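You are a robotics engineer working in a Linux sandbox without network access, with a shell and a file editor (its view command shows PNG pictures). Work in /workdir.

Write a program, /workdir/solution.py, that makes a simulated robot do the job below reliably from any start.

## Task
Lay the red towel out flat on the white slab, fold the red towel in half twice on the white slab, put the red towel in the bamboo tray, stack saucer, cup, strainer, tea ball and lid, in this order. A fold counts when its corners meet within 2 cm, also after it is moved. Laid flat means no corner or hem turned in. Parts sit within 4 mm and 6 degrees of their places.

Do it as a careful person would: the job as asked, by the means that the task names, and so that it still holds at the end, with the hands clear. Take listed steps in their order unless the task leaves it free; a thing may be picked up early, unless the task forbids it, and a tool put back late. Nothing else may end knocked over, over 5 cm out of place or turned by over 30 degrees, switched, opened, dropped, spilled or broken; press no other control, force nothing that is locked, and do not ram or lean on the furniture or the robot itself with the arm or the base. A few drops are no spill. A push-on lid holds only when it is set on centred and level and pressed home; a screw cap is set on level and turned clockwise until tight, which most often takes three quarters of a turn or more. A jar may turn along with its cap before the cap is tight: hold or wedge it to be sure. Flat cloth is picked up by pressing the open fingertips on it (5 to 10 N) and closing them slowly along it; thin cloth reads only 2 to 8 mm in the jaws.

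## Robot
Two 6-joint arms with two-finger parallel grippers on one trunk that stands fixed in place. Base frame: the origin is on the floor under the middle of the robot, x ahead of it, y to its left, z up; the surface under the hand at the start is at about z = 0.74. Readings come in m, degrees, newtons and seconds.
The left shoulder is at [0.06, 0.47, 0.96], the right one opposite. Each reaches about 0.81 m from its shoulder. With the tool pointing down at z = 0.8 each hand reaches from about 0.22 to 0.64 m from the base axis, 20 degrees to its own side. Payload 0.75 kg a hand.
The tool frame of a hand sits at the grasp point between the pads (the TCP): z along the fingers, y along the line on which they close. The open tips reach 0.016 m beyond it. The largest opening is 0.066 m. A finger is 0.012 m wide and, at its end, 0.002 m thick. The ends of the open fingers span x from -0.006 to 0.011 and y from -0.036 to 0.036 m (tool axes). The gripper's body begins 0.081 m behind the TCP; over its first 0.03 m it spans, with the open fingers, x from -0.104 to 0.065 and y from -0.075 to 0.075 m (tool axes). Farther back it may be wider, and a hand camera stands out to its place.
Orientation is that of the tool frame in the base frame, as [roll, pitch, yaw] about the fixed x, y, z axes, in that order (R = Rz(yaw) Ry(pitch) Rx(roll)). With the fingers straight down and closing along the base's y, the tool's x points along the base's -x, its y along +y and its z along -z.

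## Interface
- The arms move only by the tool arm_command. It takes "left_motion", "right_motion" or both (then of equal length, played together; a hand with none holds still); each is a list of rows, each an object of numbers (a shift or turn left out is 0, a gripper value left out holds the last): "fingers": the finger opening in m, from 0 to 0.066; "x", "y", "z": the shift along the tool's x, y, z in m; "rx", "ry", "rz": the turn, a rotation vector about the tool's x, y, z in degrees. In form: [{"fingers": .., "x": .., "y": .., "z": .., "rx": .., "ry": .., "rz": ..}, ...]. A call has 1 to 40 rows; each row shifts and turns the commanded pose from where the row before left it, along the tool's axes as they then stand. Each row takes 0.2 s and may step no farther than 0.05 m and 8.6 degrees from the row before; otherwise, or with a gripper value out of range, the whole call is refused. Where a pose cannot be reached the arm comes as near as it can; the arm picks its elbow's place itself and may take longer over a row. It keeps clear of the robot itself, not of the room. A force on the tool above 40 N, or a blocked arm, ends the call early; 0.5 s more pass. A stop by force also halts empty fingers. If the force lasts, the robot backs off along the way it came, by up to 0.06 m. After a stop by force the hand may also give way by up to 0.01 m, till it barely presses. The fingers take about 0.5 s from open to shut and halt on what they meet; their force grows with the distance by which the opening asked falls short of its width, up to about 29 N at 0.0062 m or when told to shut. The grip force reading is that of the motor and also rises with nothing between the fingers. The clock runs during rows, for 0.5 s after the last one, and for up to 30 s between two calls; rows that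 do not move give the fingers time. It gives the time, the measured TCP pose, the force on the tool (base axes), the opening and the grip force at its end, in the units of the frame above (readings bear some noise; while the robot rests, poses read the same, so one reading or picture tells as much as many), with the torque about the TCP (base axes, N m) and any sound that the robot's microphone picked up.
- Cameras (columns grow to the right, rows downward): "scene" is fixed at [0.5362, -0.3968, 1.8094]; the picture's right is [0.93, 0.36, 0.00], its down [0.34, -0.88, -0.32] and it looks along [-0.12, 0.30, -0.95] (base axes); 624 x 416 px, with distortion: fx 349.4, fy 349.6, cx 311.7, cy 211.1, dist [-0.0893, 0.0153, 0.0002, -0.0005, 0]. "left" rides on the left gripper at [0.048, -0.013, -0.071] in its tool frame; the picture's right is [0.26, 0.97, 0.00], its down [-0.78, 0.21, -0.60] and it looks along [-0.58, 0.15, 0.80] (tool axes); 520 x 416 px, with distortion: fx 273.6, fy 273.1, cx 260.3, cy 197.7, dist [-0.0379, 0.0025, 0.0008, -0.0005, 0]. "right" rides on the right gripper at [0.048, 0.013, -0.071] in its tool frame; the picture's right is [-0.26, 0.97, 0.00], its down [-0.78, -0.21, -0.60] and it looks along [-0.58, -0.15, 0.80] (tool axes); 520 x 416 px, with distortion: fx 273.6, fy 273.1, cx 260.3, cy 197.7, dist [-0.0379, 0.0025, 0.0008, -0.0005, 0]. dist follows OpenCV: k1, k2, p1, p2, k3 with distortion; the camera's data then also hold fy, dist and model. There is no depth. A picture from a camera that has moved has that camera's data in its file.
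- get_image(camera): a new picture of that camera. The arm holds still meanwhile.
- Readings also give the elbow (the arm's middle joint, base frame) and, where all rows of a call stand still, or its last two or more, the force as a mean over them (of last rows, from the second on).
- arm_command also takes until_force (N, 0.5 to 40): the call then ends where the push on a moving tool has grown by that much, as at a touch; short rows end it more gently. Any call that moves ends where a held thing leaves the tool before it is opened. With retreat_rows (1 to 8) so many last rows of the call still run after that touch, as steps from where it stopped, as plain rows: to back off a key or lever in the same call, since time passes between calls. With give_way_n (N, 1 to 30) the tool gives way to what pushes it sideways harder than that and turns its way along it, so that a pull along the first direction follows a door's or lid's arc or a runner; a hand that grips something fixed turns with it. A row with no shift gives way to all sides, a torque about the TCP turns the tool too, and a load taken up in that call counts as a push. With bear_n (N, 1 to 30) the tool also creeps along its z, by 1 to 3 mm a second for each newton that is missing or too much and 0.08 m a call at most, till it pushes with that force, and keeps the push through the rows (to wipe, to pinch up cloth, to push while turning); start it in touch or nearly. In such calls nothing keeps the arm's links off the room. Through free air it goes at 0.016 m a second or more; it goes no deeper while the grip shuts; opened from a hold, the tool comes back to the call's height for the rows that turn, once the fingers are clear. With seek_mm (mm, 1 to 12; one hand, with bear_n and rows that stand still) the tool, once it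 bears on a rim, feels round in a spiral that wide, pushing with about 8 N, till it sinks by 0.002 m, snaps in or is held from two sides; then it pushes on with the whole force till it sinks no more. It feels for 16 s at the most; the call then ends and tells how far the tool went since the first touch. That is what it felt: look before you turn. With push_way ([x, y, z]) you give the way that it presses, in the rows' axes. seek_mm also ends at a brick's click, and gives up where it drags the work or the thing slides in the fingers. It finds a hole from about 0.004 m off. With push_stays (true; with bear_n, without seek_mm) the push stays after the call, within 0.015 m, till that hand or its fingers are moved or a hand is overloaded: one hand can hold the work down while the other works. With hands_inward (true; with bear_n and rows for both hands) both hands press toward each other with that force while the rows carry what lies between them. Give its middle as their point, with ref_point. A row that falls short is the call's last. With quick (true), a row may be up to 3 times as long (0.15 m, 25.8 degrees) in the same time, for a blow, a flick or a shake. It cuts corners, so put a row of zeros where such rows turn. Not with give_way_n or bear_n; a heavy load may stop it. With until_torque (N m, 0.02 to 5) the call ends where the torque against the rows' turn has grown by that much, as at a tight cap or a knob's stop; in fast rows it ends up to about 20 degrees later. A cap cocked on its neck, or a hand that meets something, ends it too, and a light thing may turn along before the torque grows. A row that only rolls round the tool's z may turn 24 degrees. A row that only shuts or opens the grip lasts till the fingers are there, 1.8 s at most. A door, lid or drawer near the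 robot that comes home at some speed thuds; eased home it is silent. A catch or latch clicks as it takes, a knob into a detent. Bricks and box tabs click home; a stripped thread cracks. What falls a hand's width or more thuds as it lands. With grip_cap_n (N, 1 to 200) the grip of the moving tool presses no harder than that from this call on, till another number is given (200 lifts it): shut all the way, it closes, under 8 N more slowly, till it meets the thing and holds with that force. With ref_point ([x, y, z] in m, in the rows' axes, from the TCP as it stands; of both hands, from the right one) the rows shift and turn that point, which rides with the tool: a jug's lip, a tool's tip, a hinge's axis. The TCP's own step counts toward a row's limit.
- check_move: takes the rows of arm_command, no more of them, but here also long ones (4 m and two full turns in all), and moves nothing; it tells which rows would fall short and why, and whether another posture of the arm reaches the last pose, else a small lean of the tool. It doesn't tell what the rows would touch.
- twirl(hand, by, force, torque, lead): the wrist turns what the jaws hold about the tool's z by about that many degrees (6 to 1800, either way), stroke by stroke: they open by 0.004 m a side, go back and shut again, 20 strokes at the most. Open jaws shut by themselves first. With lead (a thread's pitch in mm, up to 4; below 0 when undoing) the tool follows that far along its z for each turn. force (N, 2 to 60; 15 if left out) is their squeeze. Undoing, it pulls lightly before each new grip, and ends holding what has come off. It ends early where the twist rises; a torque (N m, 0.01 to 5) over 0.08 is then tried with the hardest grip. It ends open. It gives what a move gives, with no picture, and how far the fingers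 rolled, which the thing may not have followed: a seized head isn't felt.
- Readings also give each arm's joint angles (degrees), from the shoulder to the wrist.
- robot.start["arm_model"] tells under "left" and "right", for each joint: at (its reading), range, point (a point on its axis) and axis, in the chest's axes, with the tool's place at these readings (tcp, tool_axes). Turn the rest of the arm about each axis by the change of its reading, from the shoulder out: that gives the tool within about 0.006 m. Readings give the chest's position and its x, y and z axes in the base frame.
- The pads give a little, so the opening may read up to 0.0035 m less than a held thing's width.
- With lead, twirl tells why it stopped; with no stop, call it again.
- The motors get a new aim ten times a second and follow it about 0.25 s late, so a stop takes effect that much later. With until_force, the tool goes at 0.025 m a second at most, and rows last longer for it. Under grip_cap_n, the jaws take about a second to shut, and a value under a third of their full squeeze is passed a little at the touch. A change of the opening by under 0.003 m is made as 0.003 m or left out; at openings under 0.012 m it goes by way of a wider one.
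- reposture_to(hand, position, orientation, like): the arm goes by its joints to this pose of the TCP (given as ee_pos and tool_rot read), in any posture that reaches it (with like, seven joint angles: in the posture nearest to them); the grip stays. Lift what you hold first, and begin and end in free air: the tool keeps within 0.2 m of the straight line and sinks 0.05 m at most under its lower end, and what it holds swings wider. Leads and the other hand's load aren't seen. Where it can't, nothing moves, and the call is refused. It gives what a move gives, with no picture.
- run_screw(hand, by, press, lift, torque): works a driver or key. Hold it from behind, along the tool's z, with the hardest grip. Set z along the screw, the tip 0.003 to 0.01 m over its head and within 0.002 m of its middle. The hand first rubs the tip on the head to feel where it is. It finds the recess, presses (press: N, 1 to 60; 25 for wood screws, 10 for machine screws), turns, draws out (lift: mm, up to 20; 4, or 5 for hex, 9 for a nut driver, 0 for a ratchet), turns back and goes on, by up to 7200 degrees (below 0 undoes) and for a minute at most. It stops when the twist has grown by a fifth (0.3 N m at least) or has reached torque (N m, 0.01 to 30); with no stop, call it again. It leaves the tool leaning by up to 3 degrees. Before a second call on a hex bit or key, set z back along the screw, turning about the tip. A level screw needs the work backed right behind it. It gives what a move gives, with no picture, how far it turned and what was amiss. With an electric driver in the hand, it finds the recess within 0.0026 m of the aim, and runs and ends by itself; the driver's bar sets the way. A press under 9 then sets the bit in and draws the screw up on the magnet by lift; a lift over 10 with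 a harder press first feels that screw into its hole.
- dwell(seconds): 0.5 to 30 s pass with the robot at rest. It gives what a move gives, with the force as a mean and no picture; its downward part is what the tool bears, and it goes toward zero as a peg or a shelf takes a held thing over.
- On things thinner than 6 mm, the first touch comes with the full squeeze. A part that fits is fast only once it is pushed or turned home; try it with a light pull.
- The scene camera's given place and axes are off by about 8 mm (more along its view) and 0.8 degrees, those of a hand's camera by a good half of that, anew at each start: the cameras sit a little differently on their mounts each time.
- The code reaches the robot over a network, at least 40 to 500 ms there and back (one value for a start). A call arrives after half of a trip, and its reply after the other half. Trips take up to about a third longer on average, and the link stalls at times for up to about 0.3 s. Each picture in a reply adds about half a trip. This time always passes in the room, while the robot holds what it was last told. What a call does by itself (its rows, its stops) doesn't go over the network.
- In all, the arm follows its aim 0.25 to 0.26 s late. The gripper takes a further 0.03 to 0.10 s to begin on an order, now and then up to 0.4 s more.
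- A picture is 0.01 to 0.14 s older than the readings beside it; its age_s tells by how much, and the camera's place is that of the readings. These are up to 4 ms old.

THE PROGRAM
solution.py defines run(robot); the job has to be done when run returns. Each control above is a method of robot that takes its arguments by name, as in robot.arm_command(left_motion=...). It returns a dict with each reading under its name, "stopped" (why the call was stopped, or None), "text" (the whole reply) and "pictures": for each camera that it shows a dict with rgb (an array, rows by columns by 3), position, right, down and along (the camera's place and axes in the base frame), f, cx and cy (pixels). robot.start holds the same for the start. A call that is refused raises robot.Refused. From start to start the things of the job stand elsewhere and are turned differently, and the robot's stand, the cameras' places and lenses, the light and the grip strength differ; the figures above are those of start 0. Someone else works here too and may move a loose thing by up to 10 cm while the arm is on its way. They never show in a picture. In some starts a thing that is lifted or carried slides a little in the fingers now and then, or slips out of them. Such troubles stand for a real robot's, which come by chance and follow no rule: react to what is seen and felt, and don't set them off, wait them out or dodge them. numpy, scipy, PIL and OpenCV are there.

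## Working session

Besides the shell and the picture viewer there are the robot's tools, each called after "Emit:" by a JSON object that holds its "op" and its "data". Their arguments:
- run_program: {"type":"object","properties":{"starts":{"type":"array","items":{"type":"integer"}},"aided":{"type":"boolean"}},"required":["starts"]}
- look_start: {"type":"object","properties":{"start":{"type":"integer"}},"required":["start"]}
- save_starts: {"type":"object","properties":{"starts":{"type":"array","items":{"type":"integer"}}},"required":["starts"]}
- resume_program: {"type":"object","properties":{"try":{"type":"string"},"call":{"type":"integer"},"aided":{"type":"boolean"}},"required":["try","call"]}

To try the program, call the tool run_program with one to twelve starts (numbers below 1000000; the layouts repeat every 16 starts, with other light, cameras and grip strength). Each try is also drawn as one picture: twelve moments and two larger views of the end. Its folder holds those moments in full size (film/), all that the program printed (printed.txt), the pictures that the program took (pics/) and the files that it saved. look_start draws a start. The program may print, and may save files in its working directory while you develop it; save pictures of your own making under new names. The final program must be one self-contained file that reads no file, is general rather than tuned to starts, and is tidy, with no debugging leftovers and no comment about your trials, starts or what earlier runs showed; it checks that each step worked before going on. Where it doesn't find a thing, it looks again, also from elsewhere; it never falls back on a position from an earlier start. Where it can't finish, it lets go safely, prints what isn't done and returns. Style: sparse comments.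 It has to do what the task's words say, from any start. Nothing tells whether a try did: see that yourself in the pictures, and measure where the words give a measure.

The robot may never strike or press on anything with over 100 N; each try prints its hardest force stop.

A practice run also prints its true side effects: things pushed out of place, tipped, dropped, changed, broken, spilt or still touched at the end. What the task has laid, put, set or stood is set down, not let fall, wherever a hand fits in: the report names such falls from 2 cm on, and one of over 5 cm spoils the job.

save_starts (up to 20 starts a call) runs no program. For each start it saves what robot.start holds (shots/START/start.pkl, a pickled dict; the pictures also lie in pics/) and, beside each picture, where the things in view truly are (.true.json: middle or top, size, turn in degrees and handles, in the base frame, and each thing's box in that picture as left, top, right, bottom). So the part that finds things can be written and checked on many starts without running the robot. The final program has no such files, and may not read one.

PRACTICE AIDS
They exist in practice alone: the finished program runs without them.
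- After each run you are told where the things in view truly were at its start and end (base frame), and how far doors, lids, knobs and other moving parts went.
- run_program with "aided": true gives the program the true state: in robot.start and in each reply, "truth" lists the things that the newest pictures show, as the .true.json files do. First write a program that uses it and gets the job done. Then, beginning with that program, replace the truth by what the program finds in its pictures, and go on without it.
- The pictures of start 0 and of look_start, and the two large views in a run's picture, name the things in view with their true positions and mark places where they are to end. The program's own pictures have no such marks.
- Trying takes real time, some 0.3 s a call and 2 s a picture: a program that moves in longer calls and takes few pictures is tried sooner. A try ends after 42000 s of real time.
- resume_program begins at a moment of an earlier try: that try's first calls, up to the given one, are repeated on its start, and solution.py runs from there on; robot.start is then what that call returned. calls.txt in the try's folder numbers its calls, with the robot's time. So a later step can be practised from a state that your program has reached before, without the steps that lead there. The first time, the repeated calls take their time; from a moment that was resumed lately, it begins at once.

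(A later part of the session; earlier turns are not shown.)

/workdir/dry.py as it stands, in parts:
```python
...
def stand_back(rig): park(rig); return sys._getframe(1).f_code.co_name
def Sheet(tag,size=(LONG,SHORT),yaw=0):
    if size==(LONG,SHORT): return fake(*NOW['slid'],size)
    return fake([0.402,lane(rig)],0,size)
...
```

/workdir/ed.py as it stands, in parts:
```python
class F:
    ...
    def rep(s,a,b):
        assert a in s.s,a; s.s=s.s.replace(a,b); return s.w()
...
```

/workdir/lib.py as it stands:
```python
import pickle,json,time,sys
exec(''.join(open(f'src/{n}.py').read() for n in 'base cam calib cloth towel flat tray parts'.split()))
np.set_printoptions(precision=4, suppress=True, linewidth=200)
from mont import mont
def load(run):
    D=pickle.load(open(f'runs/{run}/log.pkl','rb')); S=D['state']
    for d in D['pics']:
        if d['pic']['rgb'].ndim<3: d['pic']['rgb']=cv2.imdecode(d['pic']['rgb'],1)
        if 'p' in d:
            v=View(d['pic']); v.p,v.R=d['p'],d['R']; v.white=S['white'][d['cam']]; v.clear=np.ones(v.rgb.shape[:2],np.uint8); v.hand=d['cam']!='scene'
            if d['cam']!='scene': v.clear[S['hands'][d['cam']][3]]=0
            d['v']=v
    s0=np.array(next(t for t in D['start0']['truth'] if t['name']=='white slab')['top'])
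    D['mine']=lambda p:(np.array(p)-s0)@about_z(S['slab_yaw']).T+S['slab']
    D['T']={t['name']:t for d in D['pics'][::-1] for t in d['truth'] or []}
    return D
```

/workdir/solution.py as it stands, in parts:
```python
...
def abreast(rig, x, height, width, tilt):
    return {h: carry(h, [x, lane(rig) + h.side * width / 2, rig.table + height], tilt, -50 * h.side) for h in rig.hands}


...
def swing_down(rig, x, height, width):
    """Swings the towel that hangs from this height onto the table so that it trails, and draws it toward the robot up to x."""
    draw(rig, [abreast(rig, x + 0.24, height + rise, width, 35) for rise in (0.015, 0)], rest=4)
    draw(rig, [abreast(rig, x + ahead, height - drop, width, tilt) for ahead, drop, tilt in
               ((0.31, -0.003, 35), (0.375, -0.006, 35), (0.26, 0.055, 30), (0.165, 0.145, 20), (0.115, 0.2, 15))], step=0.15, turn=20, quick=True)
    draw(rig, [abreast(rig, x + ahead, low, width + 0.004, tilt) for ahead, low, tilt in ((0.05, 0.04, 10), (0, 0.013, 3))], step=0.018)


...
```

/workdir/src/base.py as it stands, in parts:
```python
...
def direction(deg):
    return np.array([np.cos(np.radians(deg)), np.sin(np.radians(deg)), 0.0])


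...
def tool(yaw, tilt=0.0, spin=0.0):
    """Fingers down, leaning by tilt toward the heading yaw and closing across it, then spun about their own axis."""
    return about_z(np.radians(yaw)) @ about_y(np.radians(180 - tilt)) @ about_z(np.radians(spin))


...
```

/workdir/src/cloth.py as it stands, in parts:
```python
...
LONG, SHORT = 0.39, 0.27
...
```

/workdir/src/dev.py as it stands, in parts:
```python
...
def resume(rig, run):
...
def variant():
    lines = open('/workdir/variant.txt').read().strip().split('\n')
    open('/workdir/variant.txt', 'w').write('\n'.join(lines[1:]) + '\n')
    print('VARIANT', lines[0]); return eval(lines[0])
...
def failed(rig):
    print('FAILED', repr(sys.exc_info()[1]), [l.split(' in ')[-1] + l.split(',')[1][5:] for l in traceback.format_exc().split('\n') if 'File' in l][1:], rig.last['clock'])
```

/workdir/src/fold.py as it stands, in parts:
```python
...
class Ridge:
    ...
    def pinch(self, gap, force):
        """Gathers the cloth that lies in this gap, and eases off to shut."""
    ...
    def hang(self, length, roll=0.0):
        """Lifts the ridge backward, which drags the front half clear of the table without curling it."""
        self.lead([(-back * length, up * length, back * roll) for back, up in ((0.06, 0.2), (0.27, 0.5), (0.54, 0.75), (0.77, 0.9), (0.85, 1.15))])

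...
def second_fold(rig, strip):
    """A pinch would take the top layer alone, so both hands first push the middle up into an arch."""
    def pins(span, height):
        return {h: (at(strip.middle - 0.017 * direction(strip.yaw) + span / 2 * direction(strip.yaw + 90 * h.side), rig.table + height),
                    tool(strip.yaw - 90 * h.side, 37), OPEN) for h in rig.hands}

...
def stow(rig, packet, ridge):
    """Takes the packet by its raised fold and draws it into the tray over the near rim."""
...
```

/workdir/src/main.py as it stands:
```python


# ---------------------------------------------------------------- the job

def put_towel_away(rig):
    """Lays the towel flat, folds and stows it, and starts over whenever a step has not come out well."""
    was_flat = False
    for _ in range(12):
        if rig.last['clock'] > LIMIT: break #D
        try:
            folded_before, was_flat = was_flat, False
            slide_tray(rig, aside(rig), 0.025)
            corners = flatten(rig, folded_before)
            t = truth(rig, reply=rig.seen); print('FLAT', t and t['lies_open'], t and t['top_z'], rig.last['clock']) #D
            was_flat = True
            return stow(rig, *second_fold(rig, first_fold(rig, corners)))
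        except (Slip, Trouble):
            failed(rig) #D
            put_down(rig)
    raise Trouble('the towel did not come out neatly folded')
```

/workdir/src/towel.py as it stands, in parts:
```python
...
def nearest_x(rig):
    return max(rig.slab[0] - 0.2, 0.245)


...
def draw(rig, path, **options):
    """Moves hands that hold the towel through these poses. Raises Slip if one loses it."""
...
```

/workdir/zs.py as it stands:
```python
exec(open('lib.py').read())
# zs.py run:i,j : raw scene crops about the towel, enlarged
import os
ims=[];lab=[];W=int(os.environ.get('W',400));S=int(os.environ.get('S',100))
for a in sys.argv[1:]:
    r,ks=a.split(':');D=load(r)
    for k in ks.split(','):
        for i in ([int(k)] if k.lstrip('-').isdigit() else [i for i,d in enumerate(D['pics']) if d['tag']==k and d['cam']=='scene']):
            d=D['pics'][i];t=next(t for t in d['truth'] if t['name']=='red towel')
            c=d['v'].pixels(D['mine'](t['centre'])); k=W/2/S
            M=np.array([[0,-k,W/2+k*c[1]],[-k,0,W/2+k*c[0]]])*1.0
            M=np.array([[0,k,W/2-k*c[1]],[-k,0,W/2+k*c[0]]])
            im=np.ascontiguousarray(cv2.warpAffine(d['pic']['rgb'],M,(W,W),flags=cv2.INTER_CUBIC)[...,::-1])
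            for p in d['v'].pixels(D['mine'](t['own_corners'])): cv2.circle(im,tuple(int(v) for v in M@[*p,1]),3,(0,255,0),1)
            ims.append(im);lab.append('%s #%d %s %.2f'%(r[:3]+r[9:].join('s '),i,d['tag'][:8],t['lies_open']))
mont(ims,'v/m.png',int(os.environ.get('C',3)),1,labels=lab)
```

```bash
cd /workdir && grep -n "0.315" -B12 -A8 old/flat_v6.py | sed -n 1,50p; cat src/main.py | head -5; ls src | tr '\n' ' '; cat mk.sh; cat ed.py; cat dry.py | head -80
```

```text
133-        length, tail, way = trail(rig, h)
134-        if length < 0.32:
135-            put_down_at = carry(h, at(h.tip, rig.table + 0.03))
136-            draw(rig, [{h: put_down_at}])
137-            let_go(rig, [h])
138-            tail = end_of(rig, stand_back(rig), way)[0]
139-            h = nearer_hand(rig, tail - [0, 0.08 * h.side, 0])
140-            take_end(rig, h, tail, way)
141-            continue
142-        take_end(rig, other(rig, h), tail, way)
143-        width = stretch(rig, 0.27, 0.34 if length > 0.4 else 0.26, 0.44)
144-        draw(rig, [abreast(rig, nearest_x(rig) + ahead, height, width - 0.01, tilt) for ahead, height, tilt in
145:                   ((0.315, 0.23, 35), (0.235, 0.16, 30), (0.075, 0.05, 10), (0.015, 0.015, 0))], step=0.02)
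146-        if width > DIAGONAL - 0.06 - 0.012 * turn:
147-            return
148-        let_go(rig, [h])
149-        park(rig, [h])
150-        h = other(rig, h)
151-    raise Slip
152-
153-


# ---------------------------------------------------------------- the job

def put_towel_away(rig):
base.py calib.py cam.py cloth.py dev.py e1.py e10.py e11.py e12.py e13.py e14.py e15.py e16.py e17.py e18.py e19.py e2.py e20.py e21.py e22.py e23.py e24.py e25.py e26.py e27.py e28.py e29.py e3.py e30.py e31.py e32.py e33.py e34.py e35.py e36.py e4.py e40.py e41.py e42.py e43.py e44.py e45.py e46.py e47.py e48.py e49.py e5.py e50.py e51.py e52.py e53.py e54.py e55.py e56.py e57.py e58.py e59.py e6.py e7.py e8.py e9.py flat.py fold.py fold_old.py main.py parts.py ridge.py tea.py tea_roll.py towel.py tray.py x.py #!/bin/bash
cd /workdir; f=""; for n in "$@"; do f="$f src/$n.py"; done; cat $f > solution.py; python3 -m py_compile solution.py && date
class F:
    def __init__(s,n): s.n=n if '.' in n else f'/workdir/src/{n}.py'; s.s=open(s.n).read()
    def cut(s,a,b,new=''):
        i=s.s.index(a); j=s.s.index(b,i) if b else len(s.s); s.s=s.s[:i]+new+s.s[j:]; return s.w()
    def rep(s,a,b):
        assert a in s.s,a; s.s=s.s.replace(a,b); return s.w()
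    def w(s): open(s.n,'w').write(s.s); return s
import pickle,sys,traceback,types
SRC=list('' if l.endswith('#D') and not l.startswith('V =') else l for n in 'base cam calib cloth towel flat tray fold'.split() for l in open(f'src/{n}.py').read().split('\n')); exec('\n'.join(SRC))
start=pickle.load(open('shots/0/start.pkl','rb'))
W={}; NOW={}
def send(self,tracks,free=True,gain=1,**o):
    st=[f for f in traceback.extract_stack() if f.name not in('send','go','draw','<module>','lead','settle','move_jaws','<lambda>')]
    key=NOW['case']+' '+'/'.join(f.name for f in st[-2:])+' '+SRC[st[-1].lineno-1].strip()[:44]*(st[-1].filename=='<string>') if st else ''; w=W.setdefault(key,[1,99,1,1,0])
    for steps in zip(*tracks.values()):
        for h,(q,g) in zip(tracks,steps):
            h.q=h.aim=h.order=h.slack=q
            if g is not None: h.gap=max(g,0.002)
        B=[h.balls(*h.pose,h.gap) for h in self.hands]
        w[0]=min(w[0],space(*B)); w[1]=min([w[1]]+[np.degrees(min((h.q-LOW).min(),(HIGH-h.q).min())) for h in tracks])
        for c,r in B:
            w[2]=min(w[2],(np.hypot(np.maximum(c[:,0]-0.185,0),np.maximum(c[:,2]-0.833,0))-r).min()); w[3]=min(w[3],(c[:,2]-r)[np.r_[:14,22]].min()-0.74)
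        w[4]=max([w[4]]+[np.degrees(np.arccos(min(-h.pose[1][2,2],1))) for h in tracks])
    return True
Rig.send=send; Hand.pushing=lambda s,q,f:q
Rig.fingers=lambda s,hs,o,**k:[setattr(h,'gap',o) for h in hs]
Rig.look=lambda *a:None
def fake(c,yaw,size=(LONG,SHORT),waist=(0,0)):
    k=np.array([at(c,0.74)+a*size[1]/2*direction(yaw)+b*size[0]/2*direction(yaw+90) for a,b in((1,1),(-1,1),(-1,-1),(1,-1))])
    return types.SimpleNamespace(corners=k,middle=k.mean(0),depth=size[1]-waist[0],yaw=yaw,share=1,lack=np.zeros(4),waist=waist,lines=[((a+b)/2,unit(b-a)) for a,b in zip(k,np.roll(k,-1,0))])
see_corner=lambda rig,h,guess,*a:guess
def see_end(rig,c,ends,r): NOW['end']=edge_between(*ends); return ends
see_edge=lambda *a:0.0
hang_length=(lambda f:lambda rig,h:(rig.go({other(rig,h): carry(other(rig,h), [0.36, 0.4 * -h.side, rig.table + 0.24], 35, 100 * h.side)}),NOW['len'])[1])(0)
_slide=slide
def slide(rig,a,b,s): NOW['slid']=b; _slide(rig,a,b,s)
def stand_back(rig): park(rig); return sys._getframe(1).f_code.co_name
def Sheet(tag,size=(LONG,SHORT),yaw=0):
    if size==(LONG,SHORT): return fake(*NOW['slid'],size)
    return fake([0.402,lane(rig)],0,size)
def folded(rig,size,yaw): park(rig); return Sheet('',size,yaw)
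Top=lambda *a:None
find_corners=lambda t:[]
end_of=lambda rig,top,way:(NOW['guess'],-way)
_te=take_end
def take_end(rig,h,g,w): NOW['guess']=g; _te(rig,h,g,w)
find_tray=lambda rig:(rig.go({rig.right: (*carry(rig.right, aside(rig)[0] + [-0.08, 0, 0.33], 0, 0), OPEN)}),aside(rig))[1]
for sx,sy,b in ((0.448,-0.02,0.24),(0.448,0.03,0.145),(0.448,0.08,0.2),(0.498,-0.07,0.23),(0.498,0.08,0.24)):
    rig=Rig(types.SimpleNamespace(start=start)); rig.slab=np.array([sx,sy,0.74]); rig.border=sy+b; NOW['case']=''; park(rig); W.clear(); print('==',sx,sy,b)
    c=np.array([near_hem(rig)+0.135,lane(rig),0.74]); s=fake(c,0); L,R=rig.hands
    def held(h): pinch(rig,{h:straddling(rig,h,c-[0.1,0,0],direction(0))}); return h
    def diag(h,l): NOW['len']=l; NOW['guess']=c-[0.05,0,0]; take_diagonal(rig,held(h))
    def lay(): [setattr(h,'gap',0.002) for h in rig.hands]; lay_out(rig)
    cases={'fold':lambda:stow(rig,*second_fold(rig,first_fold(rig,s.corners)))}
    if sys.argv[1:]:
        cases={**{'hem%d%s'%(k,'L'*(w>0)):lambda k=k,w=w:sweep_out(rig,fake(c,0,waist=(w,0)),k,0.002) for k in range(7) for w in (0,0.04)},'close':lambda:close_corners(rig,s),
          'square':lambda:square_up(rig,fake(c,20)),'diagL':lambda:diag(L,0.44),'diagR':lambda:diag(R,0.33),'lay':lay,
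          **{'pull%d'%a:lambda a=a:pull(rig,fake(c-0.04*direction(a),0),0.04*direction(a)) for a in range(0,360,45)}}
    for NOW['case'],f in cases.items():
        try: f()
        except (Trouble,Slip): print(NOW['case'],traceback.format_exc()[-300:])
        rig.go({h:(at(h.tip,max(h.tip[2],0.88)),None,OPEN) for h in rig.hands}); park(rig)
    for k,w in W.items():
        if w[0]<0.012 or w[1]<0.3 or w[2]<0.012 or w[3]<0.02 or w[4]>66: print('  %-75s apart %.0f joint %.1f stand %.0f low %.0f tilt %.0f'%(k,w[0]*1e3,w[1],w[2]*1e3,w[3]*1e3,w[4]))
```

```bash
cd /workdir && cat src/calib.py | sed -n 60,120p; cat src/e35.py; cat src/e59.py
```

```text
    z = np.zeros(len(prior))
    for gate, scale in ((45, 10), (25, 5), (12, 2), (5, 1), (2.5, 0.6), (1.5, 0.5)):
        picks = []
        for k, (p, R, _, lines, (view, sights, normals)) in enumerate(cases(z * prior)):
            picks.append([])
            for j, (a, b) in enumerate(lines):
                miss, normal = off_line(p, R, sights, a, b)
                rays = sights @ R.T
                across = np.cross(rays, np.cross(b - a, a - p))
                along = (across @ (p - a)) / (across @ (b - a) + 1e-12)
                fits = np.nonzero((np.abs(miss) * view.f < gate) & (normals @ normal > 0.95) & (along > 0.04) & (along < 0.96))[0]
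                if len(fits) >= 8 and (k < len(sources) or gate < 20):
                    picks[-1].append((j, sights[some(fits, 20 if k < len(sources) else 8)]))

        def misses(z):
            return np.concatenate([off_line(p, R, sights, *lines[j])[0] * edges[0].f - shift
                                   for (p, R, shift, lines, edges), pick in zip(cases(z * prior), picks) for j, sights in pick])

        z = robust_fit(misses, z, scale)
    x, left = z * prior, misses(z)
    for h in rig.hands:
        seen = sum(len(pick) for (v, _, _), pick in zip(sources, picks) if v.hand is h)
        if seen < 10 or np.median(np.abs(left)) > 0.5:
            raise Trouble('the cameras could not be matched to the slab')
    for h in rig.hands:
        h.offset, h.shift, h.mount = x[own[h]][:6], x[own[h]][13:], mount(x, h)
    for h in (None, *rig.hands):
        views = [v for v, _, _ in sources if v.hand is h]
        whites = [sample(v.rgb.astype(np.float32), points + 5 * normals) for v in views for points, normals in [slab_edges(v)]]
        rig.white[h] = np.median(np.concatenate(whites), 0)
    for h in rig.hands:
        dark = np.max([v.rgb.max(2) for v, _ in shots if v.hand is h], 0) < 0.5 * rig.white[h].max()
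        parts = ndimage.label(dark)[0]
        h.fingers = ndimage.binary_dilation(ndimage.binary_fill_holes(np.isin(parts, parts[-1]) & dark), iterations=4)
    rig.scene = (scene.p + x[6:9], turned(x[9:12]) @ scene.R)
    scene.p, scene.R = rig.scene
    rig.slab, rig.slab_yaw = corners(x).mean(0), found[1] + x[2]
    rig.table = rig.slab[2]
    rig.report = (x, left, [len(p) for p in picks]) #D


FINGER = finger_lines()
SURVEY = [(0.26, 0.22, 1.08, -20, 0), (0.52, 0.24, 1.02, -125, 0), (0.33, 0.17, 0.93, -45, 0),
          (0.36, 0.30, 1.03, -50, -18), (0.42, 0.15, 1.0, -80, 25), (0.27, 0.20, 1.0, 15, 0)]


def park(rig, hands=None):
    goals = {h: ([0.27, 0.5 * h.side, 1.03], tool(0), OPEN) for h in hands or rig.hands}
    if any(np.linalg.norm(h.tip - goal[0]) > 0.03 for h, goal in goals.items()):
        rig.go(goals)


def survey(rig):
    park(rig)
    scene, shots = rig.look(), []
    for x, y, z, yaw, tilt in SURVEY:
        rig.go({h: ([x, y * h.side, z], tool(yaw * h.side, tilt)) for h in rig.hands}, rest=1)
        shots += [(rig.look(h), h.q) for h in rig.hands]
    calibrate(rig, scene, shots)
    return scene, shots

def job(rig):
    survey(rig); park(rig, [rig.right])
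    stack(rig); park(rig); rig.look(None, 'end'); tea_report(rig)

def job(rig):
    resume(rig, '133')
    V.update(variant())
    try:
        strip = first_fold(rig, Sheet(stand_back(rig)))
        if V.get('all'): stow(rig, *second_fold(rig, strip))
    except Slip:
        failed(rig)
```

```bash
cd /workdir && cp src/flat.py old/flat_v7.py && cp src/fold.py old/fold_v11.py && python3 - <<'E'
from ed import F
F('flat').rep("""        swing_down(rig, nearest_x(rig) + 0.015, 0.265, width - 0.01)
""","""        draw(rig, [abreast(rig, nearest_x(rig) + ahead, height, width - 0.01, tilt) for ahead, height, tilt in
                   ((0.315, 0.23, 35), (0.235, 0.16, 30), (0.075, 0.05, 10), (0.015, 0.015, 0))], step=0.02)
""")
f=F('fold')
f.rep("ROLL = 36.0\n","ROLL = 36.0\nV = dict(a=0.074, b=0.032, tilt=44, gap=0.048, N=2.0, hang=0.163, off=-0.017, press=5) #D\n")
f.rep("strip.middle - 0.017 * direction(strip.yaw)","strip.middle + V['off'] * direction(strip.yaw)")
f.rep("tool(strip.yaw - 90 * h.side, 37)","tool(strip.yaw - 90 * h.side, V['tilt'])")
f.rep("pins(0.12, height)","pins(V['a'], height)")
f.rep("(0.12, 0.12, 0.12, 0.062)] for h in rig.hands}, step=0.005, rest=1, press=5)","(V['a'], V['a'], V['a'], V['b'])] for h in rig.hands}, step=0.005, rest=1, press=V['press'])")
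f.rep("h.tip - pins(0.062, 0)","h.tip - pins(V['b'], 0)")
f.rep("[pins(0.062, 0.02)[h], pins(0.085, 0.08)[h]]","[pins(V['b'] + 0.004, 0.012)[h], pins(0.085, 0.06)[h]]")
f.rep("ridge.pinch(0.064, 2.0)","ridge.pinch(V['gap'], V['N'])")
f.rep("ridge.hang(0.155, 30)","ridge.hang(V['hang'], 30)")
f.rep("TOWARD, 0.187, 30, 0)","TOWARD, V['hang'] + 0.032, 30, 0)")
E
cat > src/e60.py <<'E'

def job(rig):
    resume(rig, '136')
    V.update(variant())
    try:
        r = second_fold(rig, Sheet(stand_back(rig), (LONG, SHORT / 2)))
        if V.get('all'): stow(rig, *r)
    except Slip:
        failed(rig)
E
python3 dry.py; ./mk.sh base cam calib cloth dev towel flat tray fold main e60; echo "dict(all=1)" > variant.txt
```

```text
== 0.448 -0.02 0.24
  fold second_fold rig.go({h: [pins(span, 0.003)[h] for span in               apart 25 joint 13.8 stand 123 low 17 tilt 44
== 0.448 0.03 0.145
  fold second_fold rig.go({h: [pins(span, 0.003)[h] for span in               apart 25 joint 13.5 stand 123 low 17 tilt 44
== 0.448 0.08 0.2
  fold second_fold rig.go({h: [pins(span, 0.003)[h] for span in               apart 25 joint 14.3 stand 123 low 17 tilt 44
== 0.498 -0.07 0.23
  fold second_fold rig.go({h: [pins(span, 0.003)[h] for span in               apart 25 joint 13.5 stand 123 low 17 tilt 44
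== 0.498 0.08 0.24
  fold second_fold rig.go({h: [pins(span, 0.003)[h] for span in               apart 25 joint 14.3 stand 123 low 17 tilt 44
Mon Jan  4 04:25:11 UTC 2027
```

Emit:
{"op": "resume_program", "data": {"try": "136_start2", "call": 149, "aided": true}}

```text
start 2: the program ran to its end; ended at 300 s after 29 calls; force stops 0; side effects: towel tray was pushed out of place; picture: runs/137_start2/film.png
truly, at the start (base frame, m): red towel middle [0.595, 0.174, 0.762], its own corners [[0.614, 0.284, 0.742], [0.545, 0.157, 0.741], [0.584, 0.044, 0.741], [0.68, 0.236, 0.741]], 23% lying open; white slab top [0.448, 0.03, 0.74], turned -90.0 degrees; towel tray top [0.466, -0.365, 0.746], turned -78.0 degrees; green saucer middle [0.314, 0.348, 0.757], turned -168.0 degrees; green tea cup middle [0.676, 0.348, 0.773], turned 108.0 degrees; tea strainer middle [0.435, 0.305, 0.771], turned 163.0 degrees; pressed tea ball middle [0.535, 0.327, 0.762], turned -91.0 degrees; green cup lid middle [0.483, 0.446, 0.766], turned 3.0 degrees; tea board middle [0.423, 0.375, 0.747], turned -90.0 degrees; bamboo tray middle [0.466, -0.365, 0.751], turned -78.0 degrees
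truly, at the end (base frame, m): red towel middle [0.331, -0.071, 0.755], its own corners [[0.383, 0.007, 0.741], [0.385, 0.027, 0.743], [0.316, 0.032, 0.741], [0.366, -0.084, 0.741]], 26% lying open; white slab top [0.448, 0.03, 0.74], turned -90.0 degrees; towel tray top [0.459, -0.511, 0.746], turned -163.0 degrees; green saucer middle [0.314, 0.348, 0.757], turned -168.0 degrees; green tea cup middle [0.676, 0.348, 0.773], turned 108.0 degrees; tea strainer middle [0.435, 0.305, 0.771], turned 163.0 degrees; pressed tea ball middle [0.535, 0.327, 0.762], turned -91.0 degrees; green cup lid middle [0.483, 0.446, 0.766], turned 3.0 degrees; bamboo tray middle [0.459, -0.511, 0.751], turned -163.0 degrees; tea board middle [0.423, 0.375, 0.747], turned -90.0 degrees
```

```bash
cd /workdir; cat runs/137_start2/mine.txt; cat raw.py | head -30; W=380 C=4 python3 raw.py "137_start2:arch,half shut,freed"; cp v/m.png v/a.png;  W=380 C=4 python3 zs.py "137_start2:job,second_fold,pinched,hang,touch,freed,folded"
```

```text
VARIANT dict(all=1)
  [job #0 t=252] [[478, -179, 6], [478, 211, 11], [475, 216, 7], [477, -175, 4]] open 0.51 top 0.753
   sheet 1.088 yaw -0 [110.  98. 102.  93.] [ 3. -8. -4. -4.] [5. 4. 2. 5.] [ -6. -10.] 141
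pins [array([5.8, 4.6, 5.6]), array([ 5.9, -5.2,  5.8])]
  [second_fold #2 t=268] [[481, -162, 6], [479, 194, 11], [476, 198, 7], [479, -157, 4]] open 0.47 top 0.768
   sheet 1.131 yaw -0 [109.  98. 102.  99.] [  3. -17.  -2. -19.] [ 4.  4.  3. 13.] [ -6. -22.] 141
arched t=268 pairs 356 355 cross 6 6 all 360 [[182, 66, 6], [-174, 62, 11], [-178, 59, 7], [177, 64, 4]]
   down right [0.3 2.3 4.3] tilt 7
pinched t=280 pairs 351 351 cross 5 6 all 355 [[167, 64, 6], [-184, 62, 11], [-188, 60, 7], [163, 63, 4]] hands [-480, -149, 285] [-4, -1, 5] 0.0661 0.0096
hang t=289 pairs 30 116 cross 80 38 all 116 [[-165, 49, 26], [-192, 40, 18], [-214, 13, 2], [-98, 9, 10]] hands [-663, 76, 285] [-151, 0, 200] 0.0661 0.0099
touch t=291 pairs 20 97 cross 103 47 all 123 [[-199, 54, 1], [-219, 57, 3], [-202, 13, 1], [-105, 11, 1]] hands [-663, 76, 285] [-59, 3, 83] 0.0661 0.0099
freed t=296 pairs 20 126 cross 93 69 all 126 [[-156, 54, 1], [-174, 61, 3], [-197, -4, 1], [-72, 14, 1]] hands [-663, 76, 285] [32, -2, 78] 0.0661 0.0661
  [folded #9 t=300] [[380, 7, 1], [382, 27, 3], [313, 32, 1], [363, -84, 1]] open 0.26 top 0.782
   sheet 1.084 yaw 21 [101. 112. 150. 135.] [-22. -22.  52.  11.] [20. 19. 13.  6.] [  1. -20.] 149
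CHECK False [[0, 17, -11, -31], [-6, 31, 30, -10]]
FOLD t=300 pairs 20 126 cross 93 69 all 126 [[68, 66, 1], [77, 84, 3], [14, 113, 1], [20, -13, 1]]
FAILED Slip() ['second_fold 1478', 'folded 1441'] 299.8
import pickle,sys,os,cv2
from mont import mont
# raw.py run:tag,tag|i ... : raw pictures
ims=[];lab=[];W=int(os.environ.get('W',380))
for a in sys.argv[1:]:
    r,ks=a.split(':');D=pickle.load(open(f'runs/{r}/log.pkl','rb'))
    for k in ks.split(','):
        for i in ([int(k)] if k.lstrip('-').isdigit() else [i for i,d in enumerate(D['pics']) if d['tag']==k and d['cam']!='scene']):
            d=D['pics'][i];im=d['pic']['rgb']
            if im.ndim<3: im=cv2.imdecode(im,1)
            im=im[...,::-1] if d['cam']=='scene' else im[::-1,::-1,::-1]
            ims.append(cv2.resize(im,(W,W*4//5),interpolation=cv2.INTER_AREA));lab.append('%s #%d %s'%(r[:3]+r[9:].join('s '),i,d['tag']))
mont(ims,'v/m.png',int(os.environ.get('C',4)),1,labels=lab)
```

View /workdir/v/a.png

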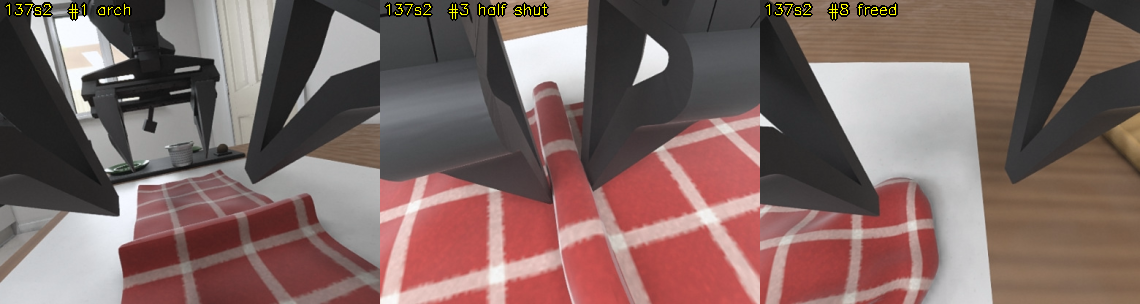

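View /workdir/v/m.png

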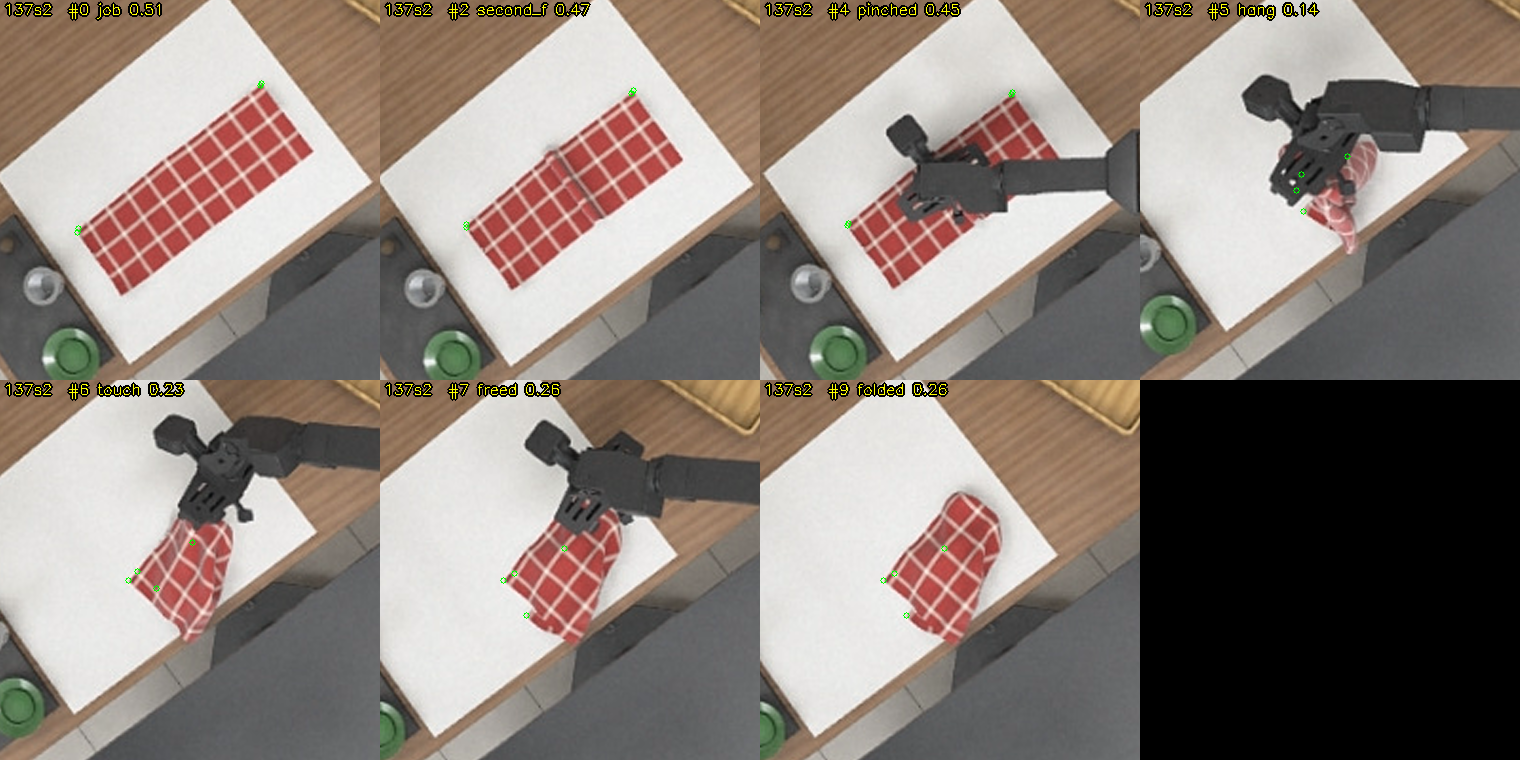

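```bash
cd /workdir && cat zz.py; cat lib.py; for r in 126 127 128 129 130 131 132; do grep -H "pins\|arched\|pinched\|FOLD\|freed" runs/${r}_*/mine.txt | cut -c6-230; done
```

```text
exec(open('lib.py').read())
# zz.py run:i,j ... : big top views centred on the towel
import os
ims=[];lab=[]
for a in sys.argv[1:]:
    r,ks=a.split(':');D=load(r)
    for k in ks.split(','):
        for i in ([int(k)] if k.lstrip('-').isdigit() else [i for i,d in enumerate(D['pics']) if d['tag']==k and d['cam']=='scene']):
            d=D['pics'][i];t=next(t for t in d['truth'] if t['name']=='red towel')
            top=Top(d['v'],at(D['mine'](t['centre']),D['state']['table']+0.001),float(os.environ.get('H',0.23)),float(os.environ.get('ST',0.0011)))
            im=np.ascontiguousarray(np.clip(top.rgb*225,0,255).astype(np.uint8)[...,::-1])
            for c in D['mine'](t['own_corners']): cv2.circle(im,tuple(int(v) for v in top.pixels(c)),3,(0,255,0),1)
            n=len(im);cut=float(os.environ.get('CUT',0.13));ims.append(im[::-1,::-1][int(n*cut):int(n*(1-cut))]);lab.append('%s #%d %s %.2f'%(r[:3]+r[9:].join('s '),i,d['tag'],t['lies_open']))
mont(ims,'v/m.png',int(os.environ.get('C',3)),1,labels=lab)
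import pickle,json,time,sys
exec(''.join(open(f'src/{n}.py').read() for n in 'base cam calib cloth towel flat tray parts'.split()))
np.set_printoptions(precision=4, suppress=True, linewidth=200)
from mont import mont
def load(run):
    D=pickle.load(open(f'runs/{run}/log.pkl','rb')); S=D['state']
    for d in D['pics']:
        if d['pic']['rgb'].ndim<3: d['pic']['rgb']=cv2.imdecode(d['pic']['rgb'],1)
        if 'p' in d:
            v=View(d['pic']); v.p,v.R=d['p'],d['R']; v.white=S['white'][d['cam']]; v.clear=np.ones(v.rgb.shape[:2],np.uint8); v.hand=d['cam']!='scene'
            if d['cam']!='scene': v.clear[S['hands'][d['cam']][3]]=0
            d['v']=v
    s0=np.array(next(t for t in D['start0']['truth'] if t['name']=='white slab')['top'])
    D['mine']=lambda p:(np.array(p)-s0)@about_z(S['slab_yaw']).T+S['slab']
    D['T']={t['name']:t for d in D['pics'][::-1] for t in d['truth'] or []}
    return D
126_start1/mine.txt:pins [array([ 1.9, -3.1,  6.8]), array([1.6, 2.5, 6.2])]
126_start1/mine.txt:pins [array([ 8. , -0.3,  6.8]), array([4.6, 1.5, 5.6])]
126_start1/mine.txt:arched t=283 pairs 337 345 cross 5 4 all 345 [[-169, 4, 2], [168, 1, 2], [172, 0, 1], [-173, 1, 1]] hands [-31, -77, 7] [29, -80, 6] 0.0659 0.0659
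126_start1/mine.txt:arched t=287 pairs 337 344 cross 4 4 all 344 [[-169, 4, 2], [168, 1, 2], [172, 0, 1], [-172, 1, 1]] hands [-124, -216, 105] [40, -87, 82] 0.0659 0.0659
126_start1/mine.txt:pinched t=300 pairs 296 303 cross 4 4 all 303 [[-152, 69, 2], [144, 69, 2], [148, 68, 1], [-155, 67, 1]] hands [-325, -158, 149] [-4, 4, 7] 0.0659 0.0029
126_start1/mine.txt:FOLD2 t=323 pairs 17 2 cross 4 18 all 19 [[149, 71, 5], [165, 70, 1], [147, 68, 2], [146, 68, 4]]
127_start1/mine.txt:FOLD t=271 pairs 386 392 cross 4 4 all 392 [[73, 193, 2], [69, -193, 2], [67, -196, 1], [70, 196, 1]]
127_start1/mine.txt:arched t=283 pairs 348 356 cross 5 5 all 356 [[-179, 62, 2], [169, 69, 2], [173, 67, 1], [-183, 60, 1]] hands [-41, -16, 81] [43, -20, 82] 0.0659 0.0659
127_start1/mine.txt:pinched t=298 pairs 323 334 cross 4 8 all 334 [[-172, 62, 2], [151, 65, 3], [159, 63, 1], [-175, 59, 1]] hands [-528, -158, 288] [-1, 3, 5] 0.0659 0.0086
127_start1/mine.txt:FOLD t=316 pairs 55 83 cross 48 18 all 83 [[75, 89, 1], [35, 51, 2], [26, 36, 1], [37, 118, 1]]
128_start1/mine.txt:FOLD t=271 pairs 386 392 cross 4 4 all 392 [[73, 193, 2], [69, -193, 2], [67, -196, 1], [70, 196, 1]]
128_start1/mine.txt:pins [array([7.7, 7. , 6.3]), array([ 5.3, -5. ,  5.5])]
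128_start1/mine.txt:arched t=289 pairs 334 341 cross 4 4 all 341 [[-168, 72, 2], [167, 68, 2], [171, 67, 1], [-171, 70, 1]]
128_start1/mine.txt:pinched t=302 pairs 298 309 cross 10 3 all 309 [[-152, 69, 2], [147, 62, 3], [149, 62, 1], [-160, 66, 1]] hands [-530, -155, 291] [-4, 2, 8] 0.0659 0.0029
128_start1/mine.txt:FOLD t=321 pairs 12 13 cross 16 8 all 21 [[71, 92, 7], [64, 85, 1], [65, 93, 3], [67, 106, 1]]
128_start1/mine.txt:pinched t=337 pairs 12 11 cross 21 8 all 21 [[-201, 88, 5], [-201, 77, 1], [-209, 78, 3], [-220, 79, 2]] hands [-745, -44, 289] [-46, 7, 3] 0.0659 0.0097
128_start1/mine.txt:FOLD t=370 pairs 52 18 cross 104 142 all 152 [[-49, 61, 24], [-19, 101, 10], [-126, 9, 1], [-125, -7, 9]]
129_start1/mine.txt:FOLD t=293 pairs 386 392 cross 4 4 all 392 [[73, 193, 2], [69, -193, 2], [67, -196, 1], [70, 196, 1]]
129_start1/mine.txt:pins [array([8.3, 8.5, 6.8]), array([ 7.5, -7.8,  5.7])]
129_start1/mine.txt:arched t=311 pairs 338 345 cross 5 3 all 345 [[-170, 69, 2], [168, 66, 2], [171, 65, 1], [-174, 66, 1]]
129_start1/mine.txt:pinched t=322 pairs 295 303 cross 5 5 all 303 [[-149, 68, 2], [146, 65, 2], [150, 63, 1], [-153, 65, 1]] hands [-524, -165, 292] [-2, 3, 3] 0.0659 0.0032
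129_start1/mine.txt:freed t=338 pairs 24 6 cross 2 22 all 25 [[-141, 66, 13], [-121, 71, 1], [-138, 61, 10], [-142, 65, 12]] hands [-699, 87, 292] [35, -2, 78] 0.0659 0.0659
129_start1/mine.txt:FOLD t=342 pairs 24 6 cross 2 22 all 25 [[66, 101, 13], [71, 81, 1], [61, 98, 10], [65, 102, 12]]
129_start1/mine.txt:FOLD t=370 pairs 5 4 cross 1 3 all 5 [[-101, 70, 11], [-99, 69, 7], [-102, 68, 8], [-102, 71, 10]]
```

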